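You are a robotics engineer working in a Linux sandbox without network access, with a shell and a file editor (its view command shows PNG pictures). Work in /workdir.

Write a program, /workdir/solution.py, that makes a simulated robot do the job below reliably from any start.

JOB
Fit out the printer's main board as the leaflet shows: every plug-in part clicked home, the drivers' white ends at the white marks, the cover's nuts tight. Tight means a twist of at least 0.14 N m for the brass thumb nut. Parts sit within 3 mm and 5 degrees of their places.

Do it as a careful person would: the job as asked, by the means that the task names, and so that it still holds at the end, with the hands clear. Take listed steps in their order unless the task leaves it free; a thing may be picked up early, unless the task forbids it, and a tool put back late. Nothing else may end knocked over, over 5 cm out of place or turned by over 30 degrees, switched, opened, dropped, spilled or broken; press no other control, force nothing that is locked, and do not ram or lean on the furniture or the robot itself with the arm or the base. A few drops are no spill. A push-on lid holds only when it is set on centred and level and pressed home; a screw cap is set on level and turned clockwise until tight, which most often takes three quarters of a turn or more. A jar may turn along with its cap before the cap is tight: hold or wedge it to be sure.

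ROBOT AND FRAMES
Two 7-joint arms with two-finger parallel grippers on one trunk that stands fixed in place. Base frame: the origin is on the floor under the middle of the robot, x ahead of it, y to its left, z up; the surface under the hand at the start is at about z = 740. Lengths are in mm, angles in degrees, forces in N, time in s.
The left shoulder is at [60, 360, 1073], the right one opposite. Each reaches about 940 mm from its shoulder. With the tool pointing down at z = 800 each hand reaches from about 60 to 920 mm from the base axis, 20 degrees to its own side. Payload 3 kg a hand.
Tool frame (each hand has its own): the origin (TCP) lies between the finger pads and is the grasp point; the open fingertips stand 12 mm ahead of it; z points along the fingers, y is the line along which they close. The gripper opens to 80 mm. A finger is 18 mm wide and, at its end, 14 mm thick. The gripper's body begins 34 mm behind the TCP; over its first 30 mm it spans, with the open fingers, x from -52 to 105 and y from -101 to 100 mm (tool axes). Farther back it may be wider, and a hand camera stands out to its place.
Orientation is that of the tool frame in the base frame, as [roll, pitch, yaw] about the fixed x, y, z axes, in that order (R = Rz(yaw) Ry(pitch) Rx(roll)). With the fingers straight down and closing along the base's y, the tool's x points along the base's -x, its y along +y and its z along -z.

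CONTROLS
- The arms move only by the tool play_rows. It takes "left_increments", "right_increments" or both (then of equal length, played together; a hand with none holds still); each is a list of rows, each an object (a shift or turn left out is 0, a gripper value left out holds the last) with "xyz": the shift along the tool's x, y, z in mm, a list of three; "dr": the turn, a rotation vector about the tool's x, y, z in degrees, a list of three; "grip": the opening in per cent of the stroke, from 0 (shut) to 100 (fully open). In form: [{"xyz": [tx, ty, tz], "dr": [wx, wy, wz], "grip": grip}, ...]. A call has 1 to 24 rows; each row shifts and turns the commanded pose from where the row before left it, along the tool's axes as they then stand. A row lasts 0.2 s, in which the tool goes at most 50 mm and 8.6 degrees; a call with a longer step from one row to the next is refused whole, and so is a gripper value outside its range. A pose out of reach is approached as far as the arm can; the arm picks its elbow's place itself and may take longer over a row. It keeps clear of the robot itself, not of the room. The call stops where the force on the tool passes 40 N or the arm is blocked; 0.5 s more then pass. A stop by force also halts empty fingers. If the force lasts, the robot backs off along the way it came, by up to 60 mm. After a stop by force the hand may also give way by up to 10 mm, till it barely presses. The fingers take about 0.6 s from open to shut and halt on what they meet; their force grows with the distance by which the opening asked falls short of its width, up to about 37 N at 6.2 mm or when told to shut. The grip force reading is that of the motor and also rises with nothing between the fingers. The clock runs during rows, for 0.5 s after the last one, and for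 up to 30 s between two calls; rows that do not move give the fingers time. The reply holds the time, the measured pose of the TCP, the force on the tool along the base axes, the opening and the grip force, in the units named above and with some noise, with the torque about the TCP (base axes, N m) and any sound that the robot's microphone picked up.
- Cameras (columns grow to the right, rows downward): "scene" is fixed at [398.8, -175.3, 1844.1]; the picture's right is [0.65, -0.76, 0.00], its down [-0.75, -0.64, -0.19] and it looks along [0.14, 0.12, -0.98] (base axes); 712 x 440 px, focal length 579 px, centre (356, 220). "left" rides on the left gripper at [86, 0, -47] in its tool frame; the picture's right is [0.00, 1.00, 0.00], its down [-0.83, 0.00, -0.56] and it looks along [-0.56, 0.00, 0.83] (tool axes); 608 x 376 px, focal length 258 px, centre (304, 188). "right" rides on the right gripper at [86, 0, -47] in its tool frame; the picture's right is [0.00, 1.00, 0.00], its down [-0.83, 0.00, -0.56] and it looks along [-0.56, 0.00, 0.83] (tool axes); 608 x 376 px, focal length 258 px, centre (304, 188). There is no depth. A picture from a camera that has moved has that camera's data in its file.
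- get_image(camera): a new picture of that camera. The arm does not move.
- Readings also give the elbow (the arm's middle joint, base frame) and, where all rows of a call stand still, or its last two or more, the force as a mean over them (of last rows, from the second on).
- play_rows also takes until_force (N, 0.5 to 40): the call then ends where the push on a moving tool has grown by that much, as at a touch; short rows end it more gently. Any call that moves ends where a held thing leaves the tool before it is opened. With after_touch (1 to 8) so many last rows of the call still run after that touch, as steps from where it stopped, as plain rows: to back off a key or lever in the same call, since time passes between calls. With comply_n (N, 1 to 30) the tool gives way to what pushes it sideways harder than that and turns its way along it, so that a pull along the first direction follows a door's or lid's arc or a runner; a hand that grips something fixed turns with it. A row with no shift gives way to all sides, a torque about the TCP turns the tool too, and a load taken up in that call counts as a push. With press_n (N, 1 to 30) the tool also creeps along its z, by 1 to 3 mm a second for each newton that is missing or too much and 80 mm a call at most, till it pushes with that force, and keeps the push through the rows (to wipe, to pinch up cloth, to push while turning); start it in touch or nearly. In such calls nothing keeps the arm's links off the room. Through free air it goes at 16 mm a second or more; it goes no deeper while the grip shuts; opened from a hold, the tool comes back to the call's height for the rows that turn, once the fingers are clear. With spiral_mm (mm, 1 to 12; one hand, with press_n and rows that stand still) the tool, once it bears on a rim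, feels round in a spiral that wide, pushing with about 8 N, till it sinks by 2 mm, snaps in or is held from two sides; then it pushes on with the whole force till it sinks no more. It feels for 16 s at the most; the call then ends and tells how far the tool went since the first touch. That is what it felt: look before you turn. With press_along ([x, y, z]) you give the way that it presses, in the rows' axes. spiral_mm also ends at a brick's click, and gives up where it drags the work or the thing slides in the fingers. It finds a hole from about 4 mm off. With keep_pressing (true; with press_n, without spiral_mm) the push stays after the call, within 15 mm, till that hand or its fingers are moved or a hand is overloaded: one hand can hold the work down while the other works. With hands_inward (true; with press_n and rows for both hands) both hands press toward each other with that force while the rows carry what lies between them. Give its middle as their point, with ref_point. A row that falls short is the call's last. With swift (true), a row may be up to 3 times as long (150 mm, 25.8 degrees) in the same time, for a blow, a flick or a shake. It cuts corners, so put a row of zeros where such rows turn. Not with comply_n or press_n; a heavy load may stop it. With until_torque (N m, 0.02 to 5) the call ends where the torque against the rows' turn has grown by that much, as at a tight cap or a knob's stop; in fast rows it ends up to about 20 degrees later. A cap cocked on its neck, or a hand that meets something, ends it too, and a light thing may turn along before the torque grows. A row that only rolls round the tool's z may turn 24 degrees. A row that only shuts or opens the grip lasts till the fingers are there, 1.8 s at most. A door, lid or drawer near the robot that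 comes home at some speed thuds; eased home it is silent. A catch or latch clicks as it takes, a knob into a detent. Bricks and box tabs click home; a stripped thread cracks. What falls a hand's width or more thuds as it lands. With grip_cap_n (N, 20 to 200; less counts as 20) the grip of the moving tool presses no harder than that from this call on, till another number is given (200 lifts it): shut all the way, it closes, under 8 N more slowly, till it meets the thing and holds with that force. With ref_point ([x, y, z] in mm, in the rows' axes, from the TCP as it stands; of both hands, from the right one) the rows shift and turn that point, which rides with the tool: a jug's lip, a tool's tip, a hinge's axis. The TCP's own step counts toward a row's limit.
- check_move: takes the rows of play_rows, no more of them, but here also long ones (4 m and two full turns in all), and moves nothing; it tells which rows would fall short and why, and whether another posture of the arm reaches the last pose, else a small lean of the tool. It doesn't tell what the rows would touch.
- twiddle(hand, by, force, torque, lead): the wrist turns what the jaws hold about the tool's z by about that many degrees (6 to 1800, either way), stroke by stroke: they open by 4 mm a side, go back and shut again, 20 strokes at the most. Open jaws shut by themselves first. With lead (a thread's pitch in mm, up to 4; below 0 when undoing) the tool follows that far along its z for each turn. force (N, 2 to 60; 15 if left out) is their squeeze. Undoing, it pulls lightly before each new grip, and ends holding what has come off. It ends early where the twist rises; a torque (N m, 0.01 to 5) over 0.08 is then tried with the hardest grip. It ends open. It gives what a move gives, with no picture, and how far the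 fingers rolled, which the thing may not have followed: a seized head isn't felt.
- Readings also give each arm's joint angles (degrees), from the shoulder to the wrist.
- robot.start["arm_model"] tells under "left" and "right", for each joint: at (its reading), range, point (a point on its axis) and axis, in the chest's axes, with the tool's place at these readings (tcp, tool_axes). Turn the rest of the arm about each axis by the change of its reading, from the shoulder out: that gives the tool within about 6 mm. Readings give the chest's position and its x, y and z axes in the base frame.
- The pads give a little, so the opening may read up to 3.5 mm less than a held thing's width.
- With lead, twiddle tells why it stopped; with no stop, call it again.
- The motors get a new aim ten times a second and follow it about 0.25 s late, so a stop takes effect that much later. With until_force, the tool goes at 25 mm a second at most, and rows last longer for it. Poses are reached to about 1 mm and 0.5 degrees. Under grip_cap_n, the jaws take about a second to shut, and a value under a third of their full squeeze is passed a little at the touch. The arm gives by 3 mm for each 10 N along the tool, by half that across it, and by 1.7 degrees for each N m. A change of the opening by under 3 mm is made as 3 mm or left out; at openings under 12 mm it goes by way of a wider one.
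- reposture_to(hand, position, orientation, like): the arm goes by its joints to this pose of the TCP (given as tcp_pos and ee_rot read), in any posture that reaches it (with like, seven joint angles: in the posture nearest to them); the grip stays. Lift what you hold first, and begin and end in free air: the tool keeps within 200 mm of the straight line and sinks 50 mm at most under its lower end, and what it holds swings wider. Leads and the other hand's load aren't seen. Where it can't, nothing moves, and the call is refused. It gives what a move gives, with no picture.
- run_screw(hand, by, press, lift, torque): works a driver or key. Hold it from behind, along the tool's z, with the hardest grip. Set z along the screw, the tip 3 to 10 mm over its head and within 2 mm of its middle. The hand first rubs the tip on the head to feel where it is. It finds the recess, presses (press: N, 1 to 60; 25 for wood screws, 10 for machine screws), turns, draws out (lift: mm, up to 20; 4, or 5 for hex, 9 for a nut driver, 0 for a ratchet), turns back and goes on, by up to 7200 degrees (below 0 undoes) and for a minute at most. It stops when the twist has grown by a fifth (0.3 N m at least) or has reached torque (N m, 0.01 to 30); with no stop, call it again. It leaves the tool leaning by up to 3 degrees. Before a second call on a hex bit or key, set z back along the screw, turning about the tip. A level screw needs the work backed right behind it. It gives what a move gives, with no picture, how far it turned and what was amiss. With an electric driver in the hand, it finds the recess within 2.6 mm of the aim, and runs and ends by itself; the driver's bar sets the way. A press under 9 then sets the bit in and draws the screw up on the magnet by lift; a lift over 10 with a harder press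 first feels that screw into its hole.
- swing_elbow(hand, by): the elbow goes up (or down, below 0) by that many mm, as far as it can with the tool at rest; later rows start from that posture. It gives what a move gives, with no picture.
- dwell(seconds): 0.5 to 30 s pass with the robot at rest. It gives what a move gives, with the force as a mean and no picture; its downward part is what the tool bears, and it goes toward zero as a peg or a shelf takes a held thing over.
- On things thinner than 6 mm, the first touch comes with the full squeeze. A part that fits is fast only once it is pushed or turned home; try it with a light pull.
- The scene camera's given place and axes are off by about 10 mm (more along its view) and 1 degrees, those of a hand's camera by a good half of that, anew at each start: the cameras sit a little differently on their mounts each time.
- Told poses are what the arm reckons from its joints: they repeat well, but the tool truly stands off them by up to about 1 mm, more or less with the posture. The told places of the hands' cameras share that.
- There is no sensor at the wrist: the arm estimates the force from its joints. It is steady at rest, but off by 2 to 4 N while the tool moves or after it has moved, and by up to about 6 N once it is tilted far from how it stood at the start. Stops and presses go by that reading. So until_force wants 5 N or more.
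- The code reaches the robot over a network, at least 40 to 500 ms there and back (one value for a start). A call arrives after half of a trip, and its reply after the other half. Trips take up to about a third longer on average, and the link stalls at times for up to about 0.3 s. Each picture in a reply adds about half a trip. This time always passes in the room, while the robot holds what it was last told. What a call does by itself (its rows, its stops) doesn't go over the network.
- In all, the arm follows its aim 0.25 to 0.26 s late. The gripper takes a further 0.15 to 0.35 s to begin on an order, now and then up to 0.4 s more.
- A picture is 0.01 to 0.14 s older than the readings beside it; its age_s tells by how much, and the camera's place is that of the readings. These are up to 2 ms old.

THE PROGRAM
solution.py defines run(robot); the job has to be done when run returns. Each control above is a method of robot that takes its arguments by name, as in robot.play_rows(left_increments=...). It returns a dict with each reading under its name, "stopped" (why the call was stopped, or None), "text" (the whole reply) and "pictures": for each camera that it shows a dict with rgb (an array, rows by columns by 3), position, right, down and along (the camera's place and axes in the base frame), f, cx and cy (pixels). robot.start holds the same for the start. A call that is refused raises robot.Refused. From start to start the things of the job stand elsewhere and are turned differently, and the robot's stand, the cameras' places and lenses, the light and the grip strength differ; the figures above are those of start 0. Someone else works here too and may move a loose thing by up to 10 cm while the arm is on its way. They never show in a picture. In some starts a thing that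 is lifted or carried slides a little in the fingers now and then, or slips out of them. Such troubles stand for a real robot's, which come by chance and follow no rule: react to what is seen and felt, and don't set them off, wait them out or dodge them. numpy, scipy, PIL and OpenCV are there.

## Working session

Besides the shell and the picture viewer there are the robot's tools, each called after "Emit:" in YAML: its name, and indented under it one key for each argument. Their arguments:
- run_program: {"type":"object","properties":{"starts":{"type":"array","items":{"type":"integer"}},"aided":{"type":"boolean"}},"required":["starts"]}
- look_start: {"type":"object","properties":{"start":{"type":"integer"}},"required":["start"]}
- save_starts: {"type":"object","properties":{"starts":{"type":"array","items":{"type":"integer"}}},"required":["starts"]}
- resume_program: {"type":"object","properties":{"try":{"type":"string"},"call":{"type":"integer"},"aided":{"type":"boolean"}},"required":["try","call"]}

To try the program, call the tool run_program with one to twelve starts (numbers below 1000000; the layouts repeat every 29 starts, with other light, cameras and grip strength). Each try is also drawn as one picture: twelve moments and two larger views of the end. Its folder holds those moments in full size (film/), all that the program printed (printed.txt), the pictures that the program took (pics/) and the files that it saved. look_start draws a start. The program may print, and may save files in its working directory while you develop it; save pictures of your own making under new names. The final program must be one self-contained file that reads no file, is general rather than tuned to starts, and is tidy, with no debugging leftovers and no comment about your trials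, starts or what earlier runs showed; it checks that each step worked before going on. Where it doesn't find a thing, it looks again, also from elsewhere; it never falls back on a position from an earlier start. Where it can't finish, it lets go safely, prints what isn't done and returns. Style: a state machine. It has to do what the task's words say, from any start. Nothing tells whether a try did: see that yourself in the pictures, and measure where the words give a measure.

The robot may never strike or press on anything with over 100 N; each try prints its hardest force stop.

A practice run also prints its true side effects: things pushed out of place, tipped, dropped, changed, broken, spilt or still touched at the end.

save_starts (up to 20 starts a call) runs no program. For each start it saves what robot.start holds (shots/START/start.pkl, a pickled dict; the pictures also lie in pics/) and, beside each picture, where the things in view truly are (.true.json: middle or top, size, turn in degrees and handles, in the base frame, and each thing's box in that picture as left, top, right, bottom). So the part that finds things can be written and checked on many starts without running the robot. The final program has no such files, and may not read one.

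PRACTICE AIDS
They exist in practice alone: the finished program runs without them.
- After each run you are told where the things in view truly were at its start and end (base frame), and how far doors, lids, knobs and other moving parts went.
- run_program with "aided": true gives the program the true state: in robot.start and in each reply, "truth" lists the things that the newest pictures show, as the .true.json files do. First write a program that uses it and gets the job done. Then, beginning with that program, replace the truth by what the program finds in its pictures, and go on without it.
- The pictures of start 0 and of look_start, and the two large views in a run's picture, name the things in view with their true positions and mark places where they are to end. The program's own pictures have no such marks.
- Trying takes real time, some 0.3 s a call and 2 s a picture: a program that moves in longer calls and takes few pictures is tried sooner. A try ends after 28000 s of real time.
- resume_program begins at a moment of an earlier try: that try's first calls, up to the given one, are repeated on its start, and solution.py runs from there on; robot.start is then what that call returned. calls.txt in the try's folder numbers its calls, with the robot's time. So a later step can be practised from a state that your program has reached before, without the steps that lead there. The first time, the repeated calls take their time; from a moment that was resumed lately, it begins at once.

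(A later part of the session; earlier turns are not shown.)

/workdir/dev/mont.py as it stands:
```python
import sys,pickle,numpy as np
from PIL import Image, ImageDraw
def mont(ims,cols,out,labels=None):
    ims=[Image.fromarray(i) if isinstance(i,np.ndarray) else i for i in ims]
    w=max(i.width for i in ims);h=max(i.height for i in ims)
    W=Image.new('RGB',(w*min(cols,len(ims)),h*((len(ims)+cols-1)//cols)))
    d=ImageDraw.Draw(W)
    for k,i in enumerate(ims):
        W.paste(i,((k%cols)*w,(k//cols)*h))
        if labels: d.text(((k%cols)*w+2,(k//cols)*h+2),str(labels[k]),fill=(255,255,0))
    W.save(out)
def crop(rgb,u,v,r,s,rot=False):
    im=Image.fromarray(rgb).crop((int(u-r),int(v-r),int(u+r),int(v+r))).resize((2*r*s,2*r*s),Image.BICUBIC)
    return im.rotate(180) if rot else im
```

```bash
cd /workdir; cat src/b4_world.py src/c_arm.py
```

```text
# ---------------------------------------------------------------------------------------------
# What is known of the table
# ---------------------------------------------------------------------------------------------

class World:
    """The board with what is fitted to it, the tray, the leaflet and the loose parts."""

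    def __init__(self, board, views):
        self.board = board
        self.leaflet, self.tray = find_leaflet(views, board), find_tray(views, board)
        if self.leaflet is None:
            self.leaflet = board @ shift(170, 0, -BOARD_HEIGHT) @ LEAFLET_LEAN
        self.fitted, self.parts = [], []
        self.assembly = BOARD

    @property
    def table(self):
        return self.board[2, 3] - BOARD_HEIGHT

    def add_fitted(self, kind, place):
        self.fitted += moved(kind.shape.prisms, place)
        self.assembly = Shape(BOARD.prisms + self.fitted, 3.0)

    def furniture(self):
        """The shapes and poses of all that is not a loose part."""
        things = [(self.assembly, self.board), (LEAFLET, self.leaflet), (TRAY, self.tray)]
        return [(shape, place) for shape, place in things if place is not None]

    def obstacles(self, centre, without):
        """Points on all things round a place, but for some parts."""
        things = self.furniture() + [(part.kind.rough, part.place) for part in self.parts if part not in without]
        points = np.concatenate([apply(place, shape.points) for shape, place in things])
        distances = np.linalg.norm(points[:, :2] - centre[:2], axis=1)
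        return points[distances < 50 + 5 * np.minimum(points[:, 2] - self.table, 25) + 0.5 * (points[:, 2] - self.table)]

    def floor_at(self, point):
        """The height at which a part would rest at a point."""
        levels = [self.table]
        for shape, place in self.furniture():
            for prism in shape.prisms if shape is not LEAFLET else ():
                local = apply(inverse(place), point)[:2]
                if np.ptp(prism.outline, axis=0).min() > 90 and (abs(local) < prism.outline.max(0)).all():
                    levels.append(place[2, 3] + prism.high)
        return max(levels)

    def before_leaflet(self, point):
        """How far a point of the table lies in front of the leaflet's foot."""
        return (self.leaflet[:2, 3] - point[..., :2]) @ unit(self.leaflet[:2, 0])

    def in_work_area(self, points):
        beside = apply(inverse(self.leaflet), points)[..., 1] > 220
        across = points[..., 1] - self.board[1, 3]
        return (beside | (self.before_leaflet(points) > 2)) & (across > -480) & (across < 590)

    def take_in(self, views, corner, size, close):
        """Replaces what is known of the small parts in a rectangle by what the views show there."""
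        for view in views:
            view.explain(self.assembly.prisms, self.board)
        found = find_small_parts(views, corner, size, self, close)

        def in_sight(part):
            inside = (abs(part.centre[:2] - corner - np.divide(size, 2)) < np.divide(size, 2) - 8).all()
            return inside and all(view.clear[view.cells(part.centre)] for view in views) if close else inside

        self.parts = found + [part for part in self.parts if part.kind is COVER or not (
            in_sight(part) or any(apart(part.centre, other.centre) < 10 for other in found))]

    def survey(self, views):
        """Finds all loose parts anew."""
        corner = np.array([280.0, self.board[1, 3] - 490])
        size = (720, 1100)
        self.parts = []
        self.take_in(views, corner, size, close=False)
        cover = find_cover(views, corner, size, self)
        self.parts += [cover] if cover else []


# ---------------------------------------------------------------------------------------------
# The arms
# ---------------------------------------------------------------------------------------------

STROKE = 80.0
UPPER_ARM, FOREARM, WRIST_OFFSET, HAND_LENGTH = 326.6, 392.8, 88.0, 210.4
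FOREARM_CRANK = np.radians(12.1)
ROLL_RANGE = 164.0


class Arm:
    """One arm with its gripper and camera. It keeps track of the pose that it was last told."""

    def __init__(self, robot, side):
        self.robot, self.side = robot, side
        self.outward = 1.0 if side == "left" else -1.0
        self.reply = robot.start
        self.aim = self.tool
        self.shoulder = np.array(robot.start["arm_model"][side]["point"][0]) + robot.start["chest position"]
        picture = robot.start["pictures"][side]
        axes = Rotation.from_matrix(np.array([picture["right"], picture["down"], picture["along"]]).T)
        self.mount = inverse(self.tool) @ pose(axes.as_matrix(), picture["position"])
        self.board = None

    @property
    def tool(self):
        rotation = Rotation.from_euler("xyz", self.reply[self.side + "_ee_rot"], degrees=True)
        return pose(rotation.as_matrix(), self.reply[self.side + "_tcp_pos"])

    @property
    def gap(self):
        return self.reply[self.side + "_finger_gap"]

    @property
    def force(self):
        return np.array(self.reply[self.side + "_wrist_force"])

    def posture(self, tool):
        """The stretch from shoulder to wrist, the wrist's bend and its roll, with the elbow up."""
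        along = tool[:3, 2]
        hinge = unit(np.cross(UP, tool[:3, 3] - self.shoulder))
        for _ in range(3):
            offset = unit(np.cross(along, hinge))
            span = tool[:3, 3] - HAND_LENGTH * along - WRIST_OFFSET * offset - self.shoulder
            stretch = np.linalg.norm(span)
            cosine = np.clip((FOREARM ** 2 + stretch ** 2 - UPPER_ARM ** 2) / (2 * FOREARM * stretch), -1, 1)
            droop = np.arccos(cosine) - np.arcsin(span[2] / stretch) + FOREARM_CRANK
            forearm = unit(span * [1, 1, 0]) * np.cos(droop) - UP * np.sin(droop)
            hinge = np.cross(forearm, along) + 0.1 * hinge
            hinge = unit(hinge) * np.sign(hinge @ np.cross(UP, span))
        bend = np.degrees(np.arctan2(np.cross(forearm, along) @ hinge, forearm @ along))
        roll = np.degrees(np.arctan2(offset @ tool[:3, 1], -offset @ tool[:3, 0]))
        return stretch, bend, wrap(45.0 * self.outward - roll)

    def slack(self, tool):
        """How far a pose lies within the arm's reach; below zero it is not to be used."""
        stretch, bend, roll = self.posture(tool)
        return min(708.0 - stretch, stretch - 235.0, 3 * (bend + 12.0), 3 * (ROLL_RANGE - 14.0 - abs(roll)))

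    def free_yaw(self, tool):
        """The tool's yaw, counted such that no way between two values passes the wrist's stop."""
        middle = heading(tool[:3, 3] - self.shoulder) - 45.0 * self.outward
        return middle + wrap(yaw_of(tool) - middle)

    def rows_to(self, start, goal, step):
        yaws, pitches = (self.free_yaw(start), self.free_yaw(goal)), (pitch_of(start), pitch_of(goal))
        way = goal[:3, 3] - start[:3, 3]
        angle = np.hypot(yaws[1] - yaws[0], pitches[1] - pitches[0])
        count = int(max(1, np.ceil(np.linalg.norm(way) / step), np.ceil(angle / 7.5)))
        stations = [hand_pose(start[:3, 3] + way * k / count, np.interp(k, (0, count), yaws),
                              np.interp(k, (0, count), pitches)) for k in range(1, count)]
        stations = [start] + stations + [goal]
        changes = [inverse(one) @ other for one, other in zip(stations, stations[1:])]
        return [{"xyz": change[:3, 3].tolist(), "dr": rotation_vector(change).tolist()} for change in changes]

    def play(self, rows, **options):
        """Plays rows and tells whether they all ran."""
        self.reply = self.robot.play_rows(**{self.side + "_increments": rows}, **options)
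        for row in rows:
            self.aim = self.aim @ nudge([*row.get("xyz", (0, 0, 0)), *row.get("dr", (0, 0, 0))])
        done = not self.reply["stopped"] and "out of reach" not in self.reply["text"]
        error = inverse(self.aim) @ self.tool
        if not done or "press_n" in options or np.linalg.norm(error[:3, 3]) > 2.5:
            self.aim = self.tool
        return done

    def move(self, *goals, step=45.0, opening=None, **options):
        """Goes through the given poses, and sets the opening (mm) on the way."""
        rows = []
        for start, goal in zip((self.aim,) + goals, goals):
            rows += self.rows_to(start, goal, step)
        if opening is not None:
            rows[0]["grip"] = float(np.clip(100.0 * opening / STROKE, 0, 100))
        return all(self.play(rows[k:k + 24], **options) for k in range(0, len(rows), 24))

    def reach(self, goal, **options):
        """Goes to a pose, and makes up for what the arm then misses it by."""
        done = self.move(goal, **options)
        for _ in range(3):
            if not done or np.linalg.norm(goal[:3, 3] - self.tool[:3, 3]) < 0.35:
                break
            done = self.move(goal @ inverse(self.tool) @ self.aim)
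        return done

    def press(self, force, rows=8, **options):
        """Pushes along the fingers and tells whether something was heard to snap."""
        self.play([{}] * rows, press_n=force, **options)
        return any(word in self.reply["text"] for word in ("snap", "click"))

    def look(self):
        return View(self, self.robot.get_image(camera=self.side)["pictures"][self.side])

    def grip(self, opening):
        self.play([{"grip": float(np.clip(100.0 * opening / STROKE, 0, 100))}])

    def viewpoint(self, target, yaw, pitch, distance):
        """The tool pose that has a point in the middle of the picture, at a given distance."""
        sight = hand_pose((0, 0, 0), yaw, pitch) @ self.mount
        return hand_pose(np.asarray(target) - sight[:3, 3] - distance * sight[:3, 2], yaw, pitch)
```

```bash
cd /workdir; cat src/d_plan.py; cat dev/logwrap.py dev/collect1.py
```

```text
# ---------------------------------------------------------------------------------------------
# Planning: where the hand has room, and how a part gets to its seat
# ---------------------------------------------------------------------------------------------

FINGERTIP = 12.3
LEAST_ROOM = 1.0
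# Boxes round a finger (y from its pad) and round the rest of the hand (y from its middle), low and high corner.
FINGER_BOXES = np.array([[(-9.2, 0, -5), (9.2, 14.3, FINGERTIP)], [(-10, 0, -14), (10, 21, -5)],
                         [(-11, 4, -34), (11, 27, -14)]])
BODY_BOXES = np.array([[(-23, 0, -103), (23, 105, -32)], [(-55, 0, -83), (0, 20, -40)], [(0, 0, -95), (111, 20, -42)],
                       [(-80, 0, -120), (80, 80, -100)], [(-105, 0, -260), (105, 105, -120)]], float)

# A grasp: the tool's pose, the opening on the way there, the width of the part and its pose in the tool's frame.
Grasp = namedtuple("Grasp", "arm tool opening width held")
# A plan: a grasp and what follows it. The part goes to its seat, to a taker's hand, or down at a free spot.
Plan = namedtuple("Plan", "part grasp taker spot cost")


def hand_boxes(opening, width):
    """The boxes of a hand whose fingers close from an opening to a width."""
    return np.concatenate([FINGER_BOXES + [(0, width / 2, 0), (0, opening / 2, 0)], BODY_BOXES])


def room(tool, boxes, points, rises=(0, 7, 16, 30, 50)):
    """The least distance from points to the hand, at a pose and straight above it."""
    least = 20.0
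    for rise in rises:
        local = apply(inverse(shift(z=rise) @ tool), points)
        local[:, 1] = abs(local[:, 1])
        for low, high in boxes:
            near = local[((local > low - least) & (local < high + least)).all(1)]
            if len(near):
                least = min(least, np.linalg.norm(np.maximum(np.maximum(low - near, near - high), 0), axis=1).min())
        if least < LEAST_ROOM:
            break
    return least


def lowest(tool, boxes):
    """The height of the lowest corner of boxes that ride with the tool."""
    return tool[2, 3] + (boxes * tool[2, :3]).min(1).sum(1).min()


def taker_hold(kind, held):
    """The pose of a part in the hand that takes it by its top from one that holds it lying."""
    turns = [shift(z=kind.split + FINGERTIP + 1.0) @ turn(x=180) @ turn(z=angle) for angle in range(0, 360, 90)]
    return min(turns, key=lambda option: option[1, :3] @ held[1, :3])


class Planner:
    def __init__(self, world, arms):
        self.world, self.arms = world, arms

    def other(self, arm):
        return next(other for other in self.arms if other is not arm)

    def viewpoints(self, arm, part):
        """Two poses side by side from which a hand's camera sees a part well, or None."""
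        world, best = self.world, (np.inf, None)
        foot = np.r_[part.centre[:2], world.table]
        points, boxes = world.obstacles(foot, []), hand_boxes(STROKE, 0)
        corners = apply(inverse(world.board) @ part.place, part.kind.rough.corners[::2]) + UP
        height = 150 if part.kind is COVER else 108
        for swing, pitch, beyond in itertools.product((0, -30, 30, -60, 60, -90, 90), (0, -20), (30, -5, -45, -90)):
            yaw = heading(foot - arm.shoulder) + swing
            tools = [hand_pose(apply(hand_pose(foot, yaw), (-beyond, side, -height)), yaw, pitch) for side in (-55, 55)]
            cost = abs(swing) / 90 - pitch / 20 + abs(beyond - (-45 if part.kind is COVER else 30)) / 100
            if cost < best[0] and min(arm.slack(tool) for tool in tools) > 0:
                eyes = [(inverse(world.board) @ tool @ arm.mount)[:3, 3] for tool in tools]
                cost += 3 * sum(1 - world.assembly.open_to(corners, eye).mean() for eye in eyes)
                if cost < best[0] and min(room(tool, boxes, points, (0,)) for tool in tools) > 8:
                    best = (cost, tools)
        return best[1]

    def fitting(self, arm, kind, held, seats):
        """The seat for a part that is held in a given way, the part's pose on the board and the cost; or None."""
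        turns = [turn(z=angle) for angle in range(0, 360, kind.period or 15)]
        options = []
        for seat, spin in itertools.product(seats, turns):
            tool = arm.board @ seat.place @ spin @ inverse(held)
            slack = min(arm.slack(tool), arm.slack(shift(z=70) @ tool))
            over_board = -unit(seat.place[:2, 3]) @ (inverse(arm.board) @ tool)[:2, 0] * (not kind.period)
            if slack > 0:
                options.append((-min(slack, 90) / 60 - over_board - arm.outward * seat.place[1, 3] / 200, seat, spin, tool))
        for cost, seat, spin, tool in sorted(options, key=lambda option: option[0]):
            width = kind.size[:2] @ abs(held[1, :2])
            points = apply(arm.board, self.world.assembly.points)
            if room(tool, hand_boxes(width + 7, width), points, (0, 15)) > LEAST_ROOM:
                return seat, seat.place @ spin
        return None

    def grasp(self, arm, part, stance, tool, width, points):
        """The grasp at a tool pose, opened as far as there is room, with that room; or None."""
        if min(arm.slack(tool), arm.slack(shift(z=70) @ tool)) < 0 or lowest(tool, BODY_BOXES) < self.world.table:
            return None
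        if room(tool, BODY_BOXES, apply(stance, part.kind.rough.points), (0,)) < LEAST_ROOM:
            return None
        for side in (6.0, 4.0, 2.5, 1.6):
            space = room(tool, hand_boxes(width + 2 * side, width), points)
            if space > max(LEAST_ROOM, 0.6 * side):
                return Grasp(arm, tool, width + 2 * side, width, inverse(tool) @ stance), min(space, side)
        return None

    def fitting_grasps(self, arm, part):
        """The stances, tool poses and widths that hold an upright part as it is held for fitting."""
        for stance, angle in itertools.product(part.stances(), (0, 180, 90, 270)[:4 if part.kind is COVER else 2]):
            if part.kind.period == 360 or angle < 180:
                tool = stance @ shift(z=part.kind.hold) @ turn(z=angle) @ turn(y=180)
                yield stance, hand_pose(tool[:3, 3], yaw_of(tool)), part.kind.size[0 if angle % 180 else 1]

    def giving_grasps(self, arm, part):
        """The stances, tool poses and widths that hold a lying part by its foot, with the camera on that side."""
        for stance in part.stances():
            point = apply(stance, (0, 0, part.kind.split - 10.0))
            height = max(part.bottom + 0.6, part.centre[2] - 6.0) + FINGERTIP
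            tool = hand_pose((*point[:2], height), heading(stance[:3, 2]))
            yield stance, tool, part.kind.size @ abs(tool[:3, 1] @ stance[:3, :3])

    def onward(self, part, seats, points, arms):
        """The best plan that takes a part on without first moving it to a free spot, or None."""
        level, lean = part.levelled()
        lying = abs(level.place[2, 2]) < 0.5
        if lean > 3.0 or not (lying or part.upright):
            return None
        plans = []
        for arm in arms:
            options = list((self.giving_grasps if lying else self.fitting_grasps)(arm, level))
            known = {}
            for stance, tool, width in sorted(options, key=lambda option: -min(arm.slack(option[1]), 90)):
                found = self.grasp(arm, part, stance, tool, width, points)
                if not found:
                    continue
                grasp, space = found
                taker = self.other(arm) if lying else None
                held = inverse(taker_hold(part.kind, grasp.held)) if lying else grasp.held
                key = tuple(np.round(held[1, :3]))
                if key not in known:
                    known[key] = self.fitting(taker or arm, part.kind, held, seats)
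                if known[key] or lying and not self.ready_to_fit(part.kind, held):
                    plans.append(Plan(part, grasp, taker, None, 6 - space + apart(arm.shoulder, part.centre) / 300))
                    if space >= 6:
                        break
        return min(plans, key=lambda plan: plan.cost, default=None)

    @staticmethod
    def ready_to_fit(kind, held):
        """Whether a part that is held in a given way can go to its seat like that."""
        return held[2, 2] < -0.995 and (kind is COVER or not kind.period or abs(held[1, 1]) > 0.9) and (
            abs(held[2, 3] - kind.hold) < (2.5 if kind is NUT else 6.0) and abs(held[0, 3]) < 4.5)

    def any_grasps(self, part, points, arms):
        """Every way of picking a part up, the plainest first."""
        kind, options = part.kind, []
        low = part.bottom + (max(kind.hold - 15.0, 2.0) if part.upright else 0.6)
        heights = (max(low, part.centre[2] - 7.0), max(low, part.centre[2] - 2.0) + 1.5)
        closings = {}
        for stance, axis, sign in itertools.product(part.stances(), range(3), (1, -1)):
            if abs(stance[2, axis]) < 0.6:
                yaw = wrap(heading(sign * stance[:3, axis]) - 90)
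                middle = apply(stance, (0, 0, kind.size[2] / 2) if axis == 2 else kind.middle)
                closings.setdefault(round(yaw), (stance, yaw, middle, kind.size[axis]))
        for arm, (stance, yaw, middle, width), pitch, slide, height in itertools.product(
                arms, closings.values(), (0, 14, -14, 27, -27, 40), (0, 4, -4, 8, -8, 15, -15), heights):
            length = kind.size @ abs(turn(z=yaw)[:3, 0] @ stance[:3, :3])
            if abs(slide) < length / 2 + 2:
                tool = hand_pose(apply(hand_pose(middle, yaw), (slide, 0, 0)), yaw, pitch) @ shift(z=-5.0)
                tool = shift(z=height - lowest(tool, FINGER_BOXES[:1])) @ tool
                cost = abs(pitch) / 15 + abs(slide) / 4 + (height > heights[0]) + apart(arm.shoulder, middle) / 300
                options.append((cost, arm, stance, tool, width))
        for cost, arm, stance, tool, width in sorted(options, key=lambda option: option[0]):
            found = self.grasp(arm, part, stance, tool, width, points)
            if found:
                yield found[0], cost + 6 - found[1]

    def spot(self, part, grasp, seats):
        """The tool pose that sets a held part down in the open, best such that it can go on from there; or None."""
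        world, arm, fallback = self.world, grasp.arm, None
        boxes = hand_boxes(grasp.width + 12, grasp.width)
        need = 150 if part.kind is COVER else 50
        sites = itertools.product(world.board[0, 3] - np.arange(130, 330, 35), world.board[1, 3] + np.arange(-350, 400, 50))
        for site in sorted(sites, key=lambda site: apart(site, (480, 0)))[:70]:
            points = world.obstacles(np.array(site), [part])
            if site[0] < 330 or np.linalg.norm(points[:, :2] - site, axis=1).min(initial=np.inf) < need:
                continue
            tools = [hand_pose((*site, 0), yaw, pitch_of(grasp.tool)) for yaw in range(0, 360, 20)]
            for tool in sorted(tools, key=lambda tool: abs(wrap(yaw_of(tool) - yaw_of(grasp.tool)))):
                low = min(Part(part.kind, tool @ grasp.held).bottom, lowest(tool, boxes) - 0.3)
                tool = shift(z=world.table + 0.3 - low) @ tool
                if min(arm.slack(tool), arm.slack(shift(z=70) @ tool)) < 10 or room(tool, boxes, points) < 5:
                    continue
                fallback = tool if fallback is None else fallback
                level = Part(part.kind, tool @ grasp.held).levelled()[0]
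                level = level.moved(shift(z=world.table - level.bottom))
                if not seats or self.onward(level, seats, points, self.arms):
                    return tool
        return fallback

    def aside(self, part, seats, points, arms):
        """The best plan that moves a part to a free spot, or None."""
        grasps = list(itertools.islice(self.any_grasps(part, points, arms), 12))
        for grasp, cost in sorted(grasps, key=lambda item: item[1])[:3]:
            spot = self.spot(part, grasp, seats)
            if spot is not None:
                return Plan(part, grasp, None, spot, 12 + cost)
        return None

    def plan(self, part, seats, arms=None):
        """The next move for a part; if it is shut in, the move of a part that is in the way; or None."""
        arms = arms or self.arms
        points = self.world.obstacles(part.centre, [part])
        plan = self.onward(part, seats, points, arms) or self.aside(part, seats, points, arms)
        neighbours = [other for other in self.world.parts if other is not part and apart(other.centre, part.centre) < 130]
        for other in sorted(neighbours, key=lambda other: apart(other.centre, part.centre)) if not plan else ():
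            if next(self.any_grasps(part, self.world.obstacles(part.centre, [part, other]), self.arms), None):
                plan = plan or self.aside(other, [], self.world.obstacles(other.centre, [other]), self.arms)
        return plan


# ======== development wrapper: logs calls and pictures ========
import pickle as _pickle, time as _time, os as _os
class _Spy:
    def __init__(s, robot):
        s._r = robot; s.start = robot.start; s.Refused = robot.Refused; s.n = 0; s.last = robot.start; s.tag = ''
        s.f = open('log.pkl', 'wb')
        st = {k: v for k, v in robot.start.items() if k != 'pictures'}
        st['pictures'] = {c: {k: (np.array(v) if k == 'rgb' else v) for k, v in dict(p).items()} for c, p in robot.start['pictures'].items()}
        _pickle.dump({'call': 'start', 'reply': st}, s.f)
    def note(s, **k):
        _pickle.dump({'call': 'note', **k}, s.f); s.f.flush()
    def __getattr__(s, name):
        def call(**k):
            r = getattr(s._r, name)(**k); s.n += 1
            d = {a: b for a, b in r.items() if a != 'pictures'}
            if name == 'get_image':
                d['pictures'] = {c: {a: (np.array(b) if a == 'rgb' else b) for a, b in dict(p).items()} for c, p in r['pictures'].items()}
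            _pickle.dump({'call': name, 'n': s.n, 'args': k, 'reply': d, 'tag': s.tag}, s.f); s.f.flush()
            return r
        return call
BOARDS={0: (628, -122), 1: (624, -116), 2: (624, -114), 3: (624, -116), 4: (672, 32), 5: (672, -66), 6: (628, -170), 7: (628, -116), 8: (626, -8), 9: (626, -16), 10: (618, -114), 11: (672, -166), 12: (620, -22), 13: (626, -18), 14: (630, -26), 15: (680, -78), 16: (678, -176), 17: (672, -62), 18: (626, -114), 19: (632, -116), 20: (616, -24), 21: (624, -116), 22: (628, -116), 23: (616, -14), 24: (628, -110), 25: (622, -82), 26: (628, -12), 27: (628, -160), 28: (680, -114)}
def rough(st):
    S=2; acc=0
    j,i=np.meshgrid(np.arange(360),np.arange(200)); P=np.stack([850-S*i,300-S*j,0*i+752.],-1)
    for c in('left','right','scene'):
        p=st['pictures'][c]; q=(P-p['position'])@np.array([p['right'],p['down'],p['along']]).T
        uv=(q[...,:2]/q[...,2:]*p['f']+[p['cx'],p['cy']]).astype('f')
        im=cv2.remap(np.array(p['rgb']),uv[...,0],uv[...,1],1).astype(float)
        acc=acc+((im[...,1]>1.12*im[...,2]+2)&(im[...,1]>1.4*im[...,0]))*(.3 if c=='scene' else 1)
    m=cv2.boxFilter(acc,-1,(92,68))-.8*cv2.boxFilter(acc,-1,(112,88))
    v,u=np.unravel_index(m.argmax(),m.shape); return np.array([850-S*v,300-S*u,756.])
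def run(robot):
    t0=_time.time()
    robot=_Spy(robot); rng=np.random.default_rng(1)
    arms={s:Arm(robot,s) for s in('left','right')}
    B=rough(robot.start); print(B)
    park={s:hand_pose([400,430*a.outward,1000]) for s,a in arms.items()}
    things=list(robot.start['truth'])
    def shot(a,tag): robot.tag=tag; r=robot.get_image(camera=a.side); robot.tag=''; return r
    def go(a,*T,**k):
        if not a.move(*T,**k): print('FAIL',a.side,T[-1][:3,3].round(),yaw_of(T[-1]),pitch_of(T[-1]),np.round(a.posture(T[-1])),a.reply['text'][-200:],a.reply[a.side+'_joint angles'])
    go(arms['right'],park['right'])
    for s,a in arms.items():
        for x,y in((430,360),(630,360),(630,90),(430,90)):
            T=hand_pose((0,0,0),0,18); c=(T@a.mount)[:3,3]
            go(a,hand_pose(np.array([x,y*a.outward,1060])-c,0,18)); shot(a,'survey')
        n=0
        for yaw,pitch,dist in((0,0,190),(-45,30,190),(-45,-15,170),(-90,15,170),(-90,-15,170),(-135,0,190),(-165,0,190),(45,0,190),(0,30,200),(-70,0,150)):
            T=a.viewpoint(B+[-10,0,0],yaw*a.outward,pitch,dist)
            if a.slack(T)<0 or T[2,3]<825: print('skip',s,yaw,pitch,dist,T[:3,3].round(),np.round(a.posture(T))); continue
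            go(a,at_height(a.aim,max(a.aim[2,3],880)),at_height(T,max(T[2,3],880)),T,opening=(80,30)[n%2]); shot(a,'cal'); n+=1
        go(a,at_height(a.aim,900))
        for t in things:
            c=np.array(t['centre'])
            if min(arms.values(),key=lambda b:apart(b.shoulder,c)) is not a: continue
            az=heading(c-a.shoulder); far=apart(a.shoulder,c)>700 or c[0]>B[0]+70
            T=a.viewpoint(c,az+(0 if far else rng.uniform(-60,60)),0,170)
            T=at_height(T,max(T[2,3],835))
            go(a,at_height(a.aim,880),at_height(T,880),T,opening=36 if 'cover' not in t['name'] else 56); shot(a,'look '+t['name'])
            if far and 'cover' not in t['name']: continue
            for yaw in (t['yaw'],t['yaw']+180):
                T=hand_pose([c[0],c[1],max(t['foot_top_z'][1]+45,800)],yaw)
                if a.slack(T)>0 and (abs(c[0]-B[0])>100 or abs(c[1]-B[1])>120):
                    go(a,at_height(T,860),T); shot(a,'pre '+t['name']); break
        go(a,at_height(a.aim,900),park[s],opening=80)
    print('real',_time.time()-t0)
```

```bash
cd /workdir; ls runs; ls tmp | head -100; cat tmp/plan.py; cat dev/vis.py dev/logs.py; cat dev/base2.py | head -50
```

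```text
003_start0
004_start0
005_start0
006_start0
007_start0
008_start0
009_start0
010_start0
011_start0
012_start0
012_start1
012_start10
013_start0
014_start0
014_start13
014_start16
014_start2
014_start20
014_start22
014_start23
014_start25
014_start27
014_start4
014_start6
014_start7
a.png
b.png
ba0.pkl
bdims.py
boards.py
cal.pkl
cal.py
cal2.pkl
cal3.pkl
crops.py
crops2.py
e0.png
e1.png
e2.png
e3.png
e4.png
e5.png
e6.png
fine.py
fing.py
furn.pkl
lay.py
leaf.png
leaf.py
leaf2.py
m.png
m2.png
ov.py
pdims.py
plan.py
reach.py
scenes0.png
scenes1.png
scenes2.png
surv.py
tdims.py
worlds.pkl
import sys; sys.path.insert(0,'dev')
from vis import *
res=pickle.load(open('tmp/cal3.pkl','rb')); WS=pickle.load(open('tmp/worlds.pkl','rb'))
K={k.name:k for k in SMALL_KINDS+[COVER]}
for st,d in WS.items():
    log=load(f'runs/014_start{st}')[:1]; arms=[Arm(Fake(log[0]['reply']),s) for s in('left','right')]
    for a in arms: a.mount,a.board=res[st,a.side]
    w=World.__new__(World); w.board,w.leaflet,w.tray=d['board'],d['leaflet'],d['tray']; w.fitted=[]; w.assembly=BOARD
    w.parts=[Part(K[n],p) for n,p in d['parts']]
    for p in w.parts:
        if p.levelled()[1]<.1 and abs(p.bottom-w.table)<3.5: p.place=shift(z=w.table-p.bottom)@p.place
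    P=Planner(w,arms); out=[]; t0=time.time()
    for step in STEPS:
        seats=list(step); kind=seats[0].kind
        while seats:
            c=[p for p in w.parts if p.kind is kind]
            plans=[x for x in (P.plan(p,seats) for p in c) if x]
            if not plans: out.append('NONE %s %s'%(kind.name,[p.centre.round() for p in c])); break
            x=min(plans,key=lambda x:x.cost); g=x.grasp
            if P.viewpoints(g.arm,x.part) is None: out.append('NOVIEW')
            w.parts.remove(x.part)
            if x.spot is not None:
                q=Part(x.part.kind,x.spot@g.held).levelled()[0]; q=q.moved(shift(z=w.table-q.bottom)); w.parts.append(q)
                out.append('[%s %s p%d o%.0f (%d,%d)]'%(x.part.kind.name[:6],g.arm.side[0],pitch_of(g.tool).round(),g.opening-g.width,*x.part.centre[:2]))
                if len(out)>40: break
                continue
            held=inverse(taker_hold(kind,g.held)) if x.taker else g.held
            f=P.fitting(x.taker or g.arm,kind,held,seats); seats=[s for s in seats if s is not f[0]]; w.add_fitted(kind,f[1])
            out.append(kind.name[0]+g.arm.side[0].upper()+('>' if x.taker else '')+('%.0f'%(g.opening-g.width) if g.opening-g.width<11 else ''))
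    print(st,'%.0fs'%(time.time()-t0),' '.join(out))
import sys,time; sys.path.insert(0,'/workdir/dev')
from logs import *
exec(''.join(open('/workdir/src/'+f).read() for f in sorted(__import__('os').listdir('/workdir/src')) if f.endswith('.py')))
def views_of(path,want=lambda s:True):
    log=load(path); arms={s:Arm(Fake(log[0]['reply']),s) for s in('left','right')}; out=[]
    for s in shots(log):
        if s['cam']=='scene' or not want(s): continue
        a=arms[s['cam']]; a.reply=s['read']; v=View(a,s['pic']); v.tag=s['tag']; v.truth=s['truth']; v.n=s['n']; out.append(v)
    return arms,out,log
PAL=np.array([[255,0,0],[255,130,0],[255,255,0],[0,200,0],[0,60,255],[255,255,255],[90,0,90]],float)
def classes(v):
    c=v.colours; im=np.clip(c@PAL+(1-c.sum(-1,keepdims=True).clip(0,1))*60,0,255)*(0.4+.6*v.clear[...,None]); return im.astype('uint8')
def overlay(v,items,s=3,box=None,gamma=.8):
    """items: (shape, place)"""
    if box is None:
        px=np.concatenate([v.pixels(apply(p,sh.corners)) for sh,p in items]); lo=px.min(0)-8; hi=px.max(0)+8; box=[int(lo[0]),int(lo[1]),int(hi[0]),int(hi[1])]
    im=Image.fromarray((255*(v.rgb/255)**gamma).astype('uint8')).crop(box).resize(((box[2]-box[0])*s,(box[3]-box[1])*s),Image.BICUBIC); d=ImageDraw.Draw(im)
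    for sh,p in items:
        pts,_=sh.edges_from(apply(inverse(p),v.camera[:3,3]))
        for u,w in (v.pixels(apply(p,pts))+.5-box[:2])*s: d.ellipse([u-1,w-1,u+.5,w+.5],fill=(255,0,255))
    return im
NAMES={'motor driver':DRIVER,'terminal block':TERMINAL,'yellow relay':RELAY,'red fuse':RED_FUSE,'blue fuse':BLUE_FUSE,'brass thumb nut':NUT,'spacer sleeve':SLEEVE,'fan cover':COVER}
def bbox_centre(p):
    c=p.kind.shape.corners; return apply(p.place,(c.min(0)+c.max(0))/2)
def tilt(p): return np.degrees(np.arccos(np.clip(p.place[2,2],-1,1)))
def yaw_true(p):
    return heading(p.place[:3,0]) if tilt(p)<45 else heading(p.place[:3,2])
import pickle,sys,glob,numpy as np
sys.path.insert(0,'/workdir/dev')
from mont import *
np.set_printoptions(suppress=True,linewidth=200,precision=2)
def load(path):
    out=[]
    with open(path if path.endswith('.pkl') else path+'/log.pkl','rb') as f:
        while True:
            try: out.append(pickle.load(f))
            except Exception: break
    return out
def shots(log):
    last=log[0]['reply']; out=[]
    for e in log[1:]:
        if e['call']=='get_image':
            cam=e['args']['camera']; out.append({'cam':cam,'tag':e['tag'],'pic':e['reply']['pictures'][cam],'read':last,'n':e['n'],'truth':e['reply'].get('truth')})
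        elif e['call'] not in('note','check_move'): last=e['reply']
    return out
class Fake:
    def __init__(s,start): s.start=start
def frame(z,x):
    z=np.array(z,float); z/=np.linalg.norm(z); x=np.array(x,float); x-=z*(x@z); x/=np.linalg.norm(x); return np.array([x,np.cross(z,x),z]).T
BO=np.array([629.45,-119.8,756.3]); BYAW=-0.23; BR=Rot.from_euler('z',BYAW,degrees=True).as_matrix()
def bp(x,y,z): return BO+BR@np.array([x,y,z],float)
def turn_to(h,hand,p,yaw,pitch=0):
    # go by way of the yaw that the joint allows
    P,R=h.cmd[hand]; y0=np.degrees(np.arctan2(-R[1,0],-R[0,0]))
    lo=-245 if hand=='left' else -105
    y0=(y0-lo)%360+lo; y1=(yaw-lo)%360+lo
    if abs(y1-y0)>150: h.go(hand,(P+np.array(p))/2,down((y0+y1)/2),quiet=True)
    h.go(hand,p,down(y1,pitch),quiet=True)
def sync(h,hand): h.cmd[hand]=h.pose(hand)
def up(h,hand,z=860):
    p,R=h.cmd[hand]; h.go(hand,[p[0],p[1],z],R,quiet=True,step=25); sync(h,hand)
def pick(h,hand,c,yaw,tipz,w,tag):
    for i in range(3):
        pick1(h,hand,c,yaw,tipz,w,tag)
        if h.last[hand+'_finger_gap']>2: return
def pick1(h,hand,c,yaw,tipz,w,tag):
    turn_to(h,hand,[c[0],c[1],860],yaw)
    h.play(hand,[{'grip':(w+12)/.8}])
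    h.go(hand,[c[0],c[1],835],down(yaw),quiet=True); h.shot(hand,tag+' pre')
    h.go(hand,[c[0],c[1],tipz+12],down(yaw),step=25,quiet=True)
    h.grip(hand,0)
    h.go(hand,[c[0],c[1],860],down(yaw),step=25); h.shot(hand,tag+' held')
def steps(h,hand,ds):
    for d in ds:
        h.play(hand,[{'xyz':[0,0,d]},{},{}]); h.rep(hand,'step')
```

View /workdir/start0/pics/000_scene.png

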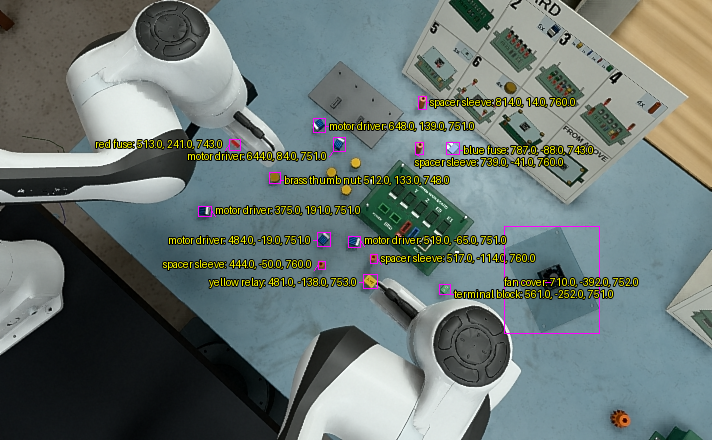

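```bash
cd /workdir; cat dev/base1.py; for r in 008 009 010 011 013; do echo "== $r"; awk '/^def run/{p=1} p' runs/${r}_start0/solution.py; done
```

```text
import numpy as np, pickle, time
from scipy.spatial.transform import Rotation as Rot
np.set_printoptions(suppress=True,linewidth=200)
def Rm(rpy): return Rot.from_euler('xyz', rpy, degrees=True).as_matrix()
def down(yaw=0., pitch=0., roll=0.):
    return Rot.from_euler('z', yaw, degrees=True).as_matrix() @ np.diag([-1.,1,-1]) @ Rot.from_euler('y', pitch, degrees=True).as_matrix() @ Rot.from_euler('x', roll, degrees=True).as_matrix()
class H:
    def __init__(s, robot):
        s.r=robot; s.last=robot.start; s.log=[]
        s.cmd={h:s.pose(h) for h in('left','right')}
    def pose(s,h): return np.array(s.last[h+'_tcp_pos'],float), Rm(s.last[h+'_ee_rot'])
    def rows(s,h,p,R,step=45,rstep=8,grip=None,frm=None):
        p0,R0=frm or s.cmd[h]
        rv=Rot.from_matrix(R0.T@R).as_rotvec(degrees=True)
        n=int(max(1,np.ceil(np.linalg.norm(p-p0)/step),np.ceil(np.linalg.norm(rv)/rstep)))
        out=[]
        for i in range(n):
            Ri=R0@Rot.from_rotvec(rv*i/n,degrees=True).as_matrix()
            r={'xyz':(Ri.T@(p-p0)/n).tolist(),'dr':(rv/n).tolist()}
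            if grip is not None: r['grip']=grip
            out.append(r)
        return out
    def play(s,h,rows,**k):
        s.last=s.r.play_rows(**{h+'_increments':rows},**k)
        p,R=s.cmd[h]
        for r in rows:
            p=p+R@np.array(r.get('xyz',[0,0,0]),float); R=R@Rot.from_rotvec(r.get('dr',[0,0,0]),degrees=True).as_matrix()
        s.cmd[h]=(p,R)
        if s.last['stopped'] or 'press_n' in k or 'comply_n' in k or 'out of reach' in s.last['text']: s.cmd[h]=s.pose(h)
        return s.last
    def rep(s,h,tag=''):
        q,Q=s.pose(h); p,R=s.cmd[h]; L=s.last
        extra=[l for l in L['text'].split('\n') if not l.startswith(('left_','right_','chest','t:')) and 'joints allow' not in l and 'stops so far' not in l]
        print(tag,h,'t',L['t'],'at',q.round(1),'err',(q-p).round(1),'F',L[h+'_wrist_force'],'T',L[h+'_torque'],'gap',L[h+'_finger_gap'],L[h+'_gripper_force'],extra or '')
    def go(s,h,p,R,quiet=False,kw={},**k):
        p=np.array(p,float)
        rows=s.rows(h,p,R,**k)
        for i in range(0,len(rows),24):
            s.play(h,rows[i:i+24],**kw)
            if s.last['stopped']: break
        if not quiet or s.last['stopped']: s.rep(h,'go')
    def grip(s,h,g,**k):
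        s.play(h,[{'grip':g}],**k); s.rep(h,'grip')
    def shot(s,cam,tag):
        r=s.r.get_image(camera=cam)
        d={k:v for k,v in r.items() if k!='pictures'}
        d['pic']={k:(np.array(v) if k=='rgb' else v) for k,v in dict(r['pictures'][cam]).items()}; d['tag']=tag; d['cam']=cam
        d['read']={k:v for k,v in s.last.items() if k not in('pictures','truth','text','arm_model')}
        s.log.append(d)
        return d
    def save(s): pickle.dump(s.log,open('log.pkl','wb'))
    def view(h,hand,target,yaw,pitch,dist,tag,roll=0):
        R=down(yaw,pitch,roll)
        along=R@np.array([-0.5637,0,0.826]); c=np.array(target,float)-along*dist
        p=c-R@np.array([86,0,-47.])
        h.go(hand,p,R)
        return h.shot(hand,tag)
== 008
def run(robot):
    h=H(robot)
    h.go('right',[450,-380,1000],down())
    print('reversed driver')
    pick(h,'left',(644,84),100-180,751,20,'drv')
    turn_to(h,'left',bp(20,56,100),-90+BYAW)
    h.go('left',bp(20,56,23+9),down(-90+BYAW))
    h.play('left',[{}]*8,press_n=25); h.rep('left','press')
    h.grip('left',35); up(h,'left')
    sleeve(h,'left',(739,-41),(50,75),-90)
    sleeve(h,'left',(444,-50),(-50,75),-90)
    h.go('left',[450,380,1000],down())
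    print('reversed relay')
    pick(h,'right',(481,-138),182,754,21,'relay')
    turn_to(h,'right',bp(-28,-50,100),90+BYAW)
    h.go('right',bp(-28,-50,26+10),down(90+BYAW))
    h.play('right',[{}]*8,press_n=25); h.rep('right','press')
    h.grip('right',35); up(h,'right')
    print('terminal')
    pick(h,'right',(519,-426),171,752,12,'term')
    turn_to(h,'right',bp(-28,52,100),90+BYAW)
    h.go('right',bp(-28,52+1.5,24+11),down(90+BYAW))
    h.play('right',[{}]*8,press_n=25); h.rep('right','press')
    h.grip('right',25); up(h,'right')
    pick(h,'right',(561,-252),0,752,12,'term')
    turn_to(h,'right',bp(-28,24,100),90+BYAW)
    h.go('right',bp(-28+2.5,24,24+11),down(90+BYAW))
    h.play('right',[{}]*8,press_n=25,spiral_mm=4); h.rep('right','press')
    h.grip('right',25); up(h,'right')
    sleeve(h,'right',(517,-114),(-50,-75),90)
    print('cover')
    pick(h,'right',(710,-392),63-90,748,44,'cover')
    turn_to(h,'right',bp(0,0,130),BYAW)
    h.go('right',bp(0,0,51+20+4),down(BYAW)); h.shot('right','cover hover')
    steps(h,'right',[3,2,2,2,2,2,2,2])
    h.shot('right','cover in')
    h.grip('right',70); up(h,'right',900)
    h.go('right',[450,-380,1000],down())
    print('nut')
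    pick(h,'left',(512,133),-90,743,19,'nut')
    turn_to(h,'left',bp(-50,75,120),-90)
    h.go('left',bp(-50,75,51+15+4),down(-90)); h.shot('left','nut hover')
    steps(h,'left',[3,2,2,2,2])
    h.shot('left','nut on')
    for i in range(2):
        h.last=robot.twiddle(hand='left',by=1800,force=15,torque=.2,lead=1.); sync(h,'left'); h.rep('left','twiddle')
        h.shot('left','nut tw')
    up(h,'left',900)
    h.view('left',bp(0,0,40),-45,0,220,'board')
    h.save()
== 009
def run(robot):
    h=H(robot)
    h.rep('left','resume')
    for i in range(3):
        h.last=robot.twiddle(hand='left',by=900,force=15,torque=.2,lead=1.); sync(h,'left'); h.rep('left','twiddle'); print({k:v for k,v in h.last.items() if not k.startswith(('right','text','truth','chest'))})
        if 'strokes: 6' not in h.last['text']: break
    h.last=robot.dwell(seconds=.5); h.rep('left','dwell')
    h.grip('left',0)
    h.play('left',[{},{},{}]); h.rep('left','still')
    for i in range(6):
        h.play('left',[{'dr':[0,0,.4]},{},{}]); h.rep('left','twist'); print(h.last['left_ee_rot'])
    h.grip('left',40)
    h.save()
== 010
def run(robot):
    h=H(robot)
    h.rep('left','resume'); print(h.last['left_joint angles'],h.last['left_ee_rot'])
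    def tw(n,d,tag):
        out=[]
        for i in range(n):
            h.play('left',[{'dr':[0,0,d],'xyz':[0,0,d/360*.8*(tag!='free')]},{},{}]); L=h.last
            out.append(f"{L['left_ee_rot'][2]:.0f}:{L['left_torque'][2]:.2f}"+('*'+str([l for l in L['text'].split('\n') if 'heard' in l]) if 'heard' in L['text'] else ''))
        print(tag,d,' '.join(out)); h.rep('left')
    j=h.last['left_joint angles'][6]
    n=int((100-j)/20)
    h.play('left',[{'dr':[0,0,-20]}]*n)
    tw(5,8,'free'); tw(5,-8,'free')
    h.grip('left',0)
    h.play('left',[{'dr':[0,0,20],'xyz':[0,0,.044]}]*5)
    tw(24,8,'nut')
    h.grip('left',40)
    h.save()
== 011
def run(robot):
    h=H(robot)
    def nut():
        r=robot.get_image(camera='left'); t=r['truth']; t=t['things'] if isinstance(t,dict) else t
        return [(x['centre'],x['yaw']) for x in t if 'nut' in x['name'] and x['centre'][2]>790] or t
    print(nut())
    for by,tq in ((150,.1),(150,.1),(150,.14),(150,.2),(150,.3),(150,.45),(150,.7)):
        h.last=robot.twiddle(hand='left',by=by,force=15,torque=tq,lead=.8); sync(h,'left'); h.rep('left',f'twiddle {tq}'); print(nut())
    h.save()
== 013
def run(robot):
    h=H(robot); t0=time.time()
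    print('wall',time.time())
    f=find(robot,'red fuse')[0]; print(f)
    c=np.array(f['centre']); a=np.radians(f['yaw']); d=np.array([np.cos(a),np.sin(a),0])
    h.go('right',[450,-380,1000],down())
    p=c-7*d
    turn_to(h,'left',[p[0],p[1],830],f['yaw'])
    h.play('left',[{'grip':(19+10)/.8}])
    h.go('left',[p[0],p[1],790],down(f['yaw'])); h.shot('left','pre')
    h.go('left',[p[0],p[1],756],down(f['yaw']),step=20)
    steps(h,'left',[1,1,1,1,1,-1.5])
    h.grip('left',0)
    h.go('left',[p[0],p[1],800],down(f['yaw']),step=20); h.shot('left','held')
    P=np.array([470,0,900.])
    turn_to(h,'left',[470,120,900],-90)
    RA=down(-90,-45); RB=down(90,-45)
    h.go('left',P,RA)
    turn_to(h,'right',[470,-250,950],90)
    h.play('right',[{'grip':(19+8)/.8}])
    F=P+RA@np.array([-7,0,10.])      # fuse centre
    zb=RB[:,2]
    h.go('right',F-zb*80,RB); h.shot('right','far'); h.shot('left','far')
    for s in (50,30,22,18,16):
        rows=h.rows('right',F-zb*s,RB,step=10)
        print(s,robot.check_move(right_increments=rows)['text'])
        h.go('right',F-zb*s,RB,step=10)
    h.shot('right','near'); h.shot('left','near')
    h.grip('right',0); h.rep('left')
    h.grip('left',35); h.rep('right')
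    h.go('left',P-RA[:,2]*80,RA,step=20); h.shot('right','taken')
    h.go('left',[450,380,1000],down(-90))
    h.go('right',[520,-100,900],down(90)); h.shot('right','taken')
    if abs(c[0]-513)<1 and abs(c[1]-241)<1:
        h.go('right',bp(-28,-3,70),down(90+BYAW))
        h.go('right',bp(-28,-3,40),down(90+BYAW),step=15); h.shot('right','hover')
        h.go('right',bp(-28,-3,36),down(90+BYAW),step=15)
        steps(h,'right',[2,2,2,2,2])
        h.play('right',[{}]*6,press_n=20); h.rep('right','press'); h.shot('right','in')
        h.grip('right',35)
        h.go('right',bp(-28,-3,60),down(90+BYAW),step=15); h.shot('right','after')
    h.save(); print('wall',time.time())
```

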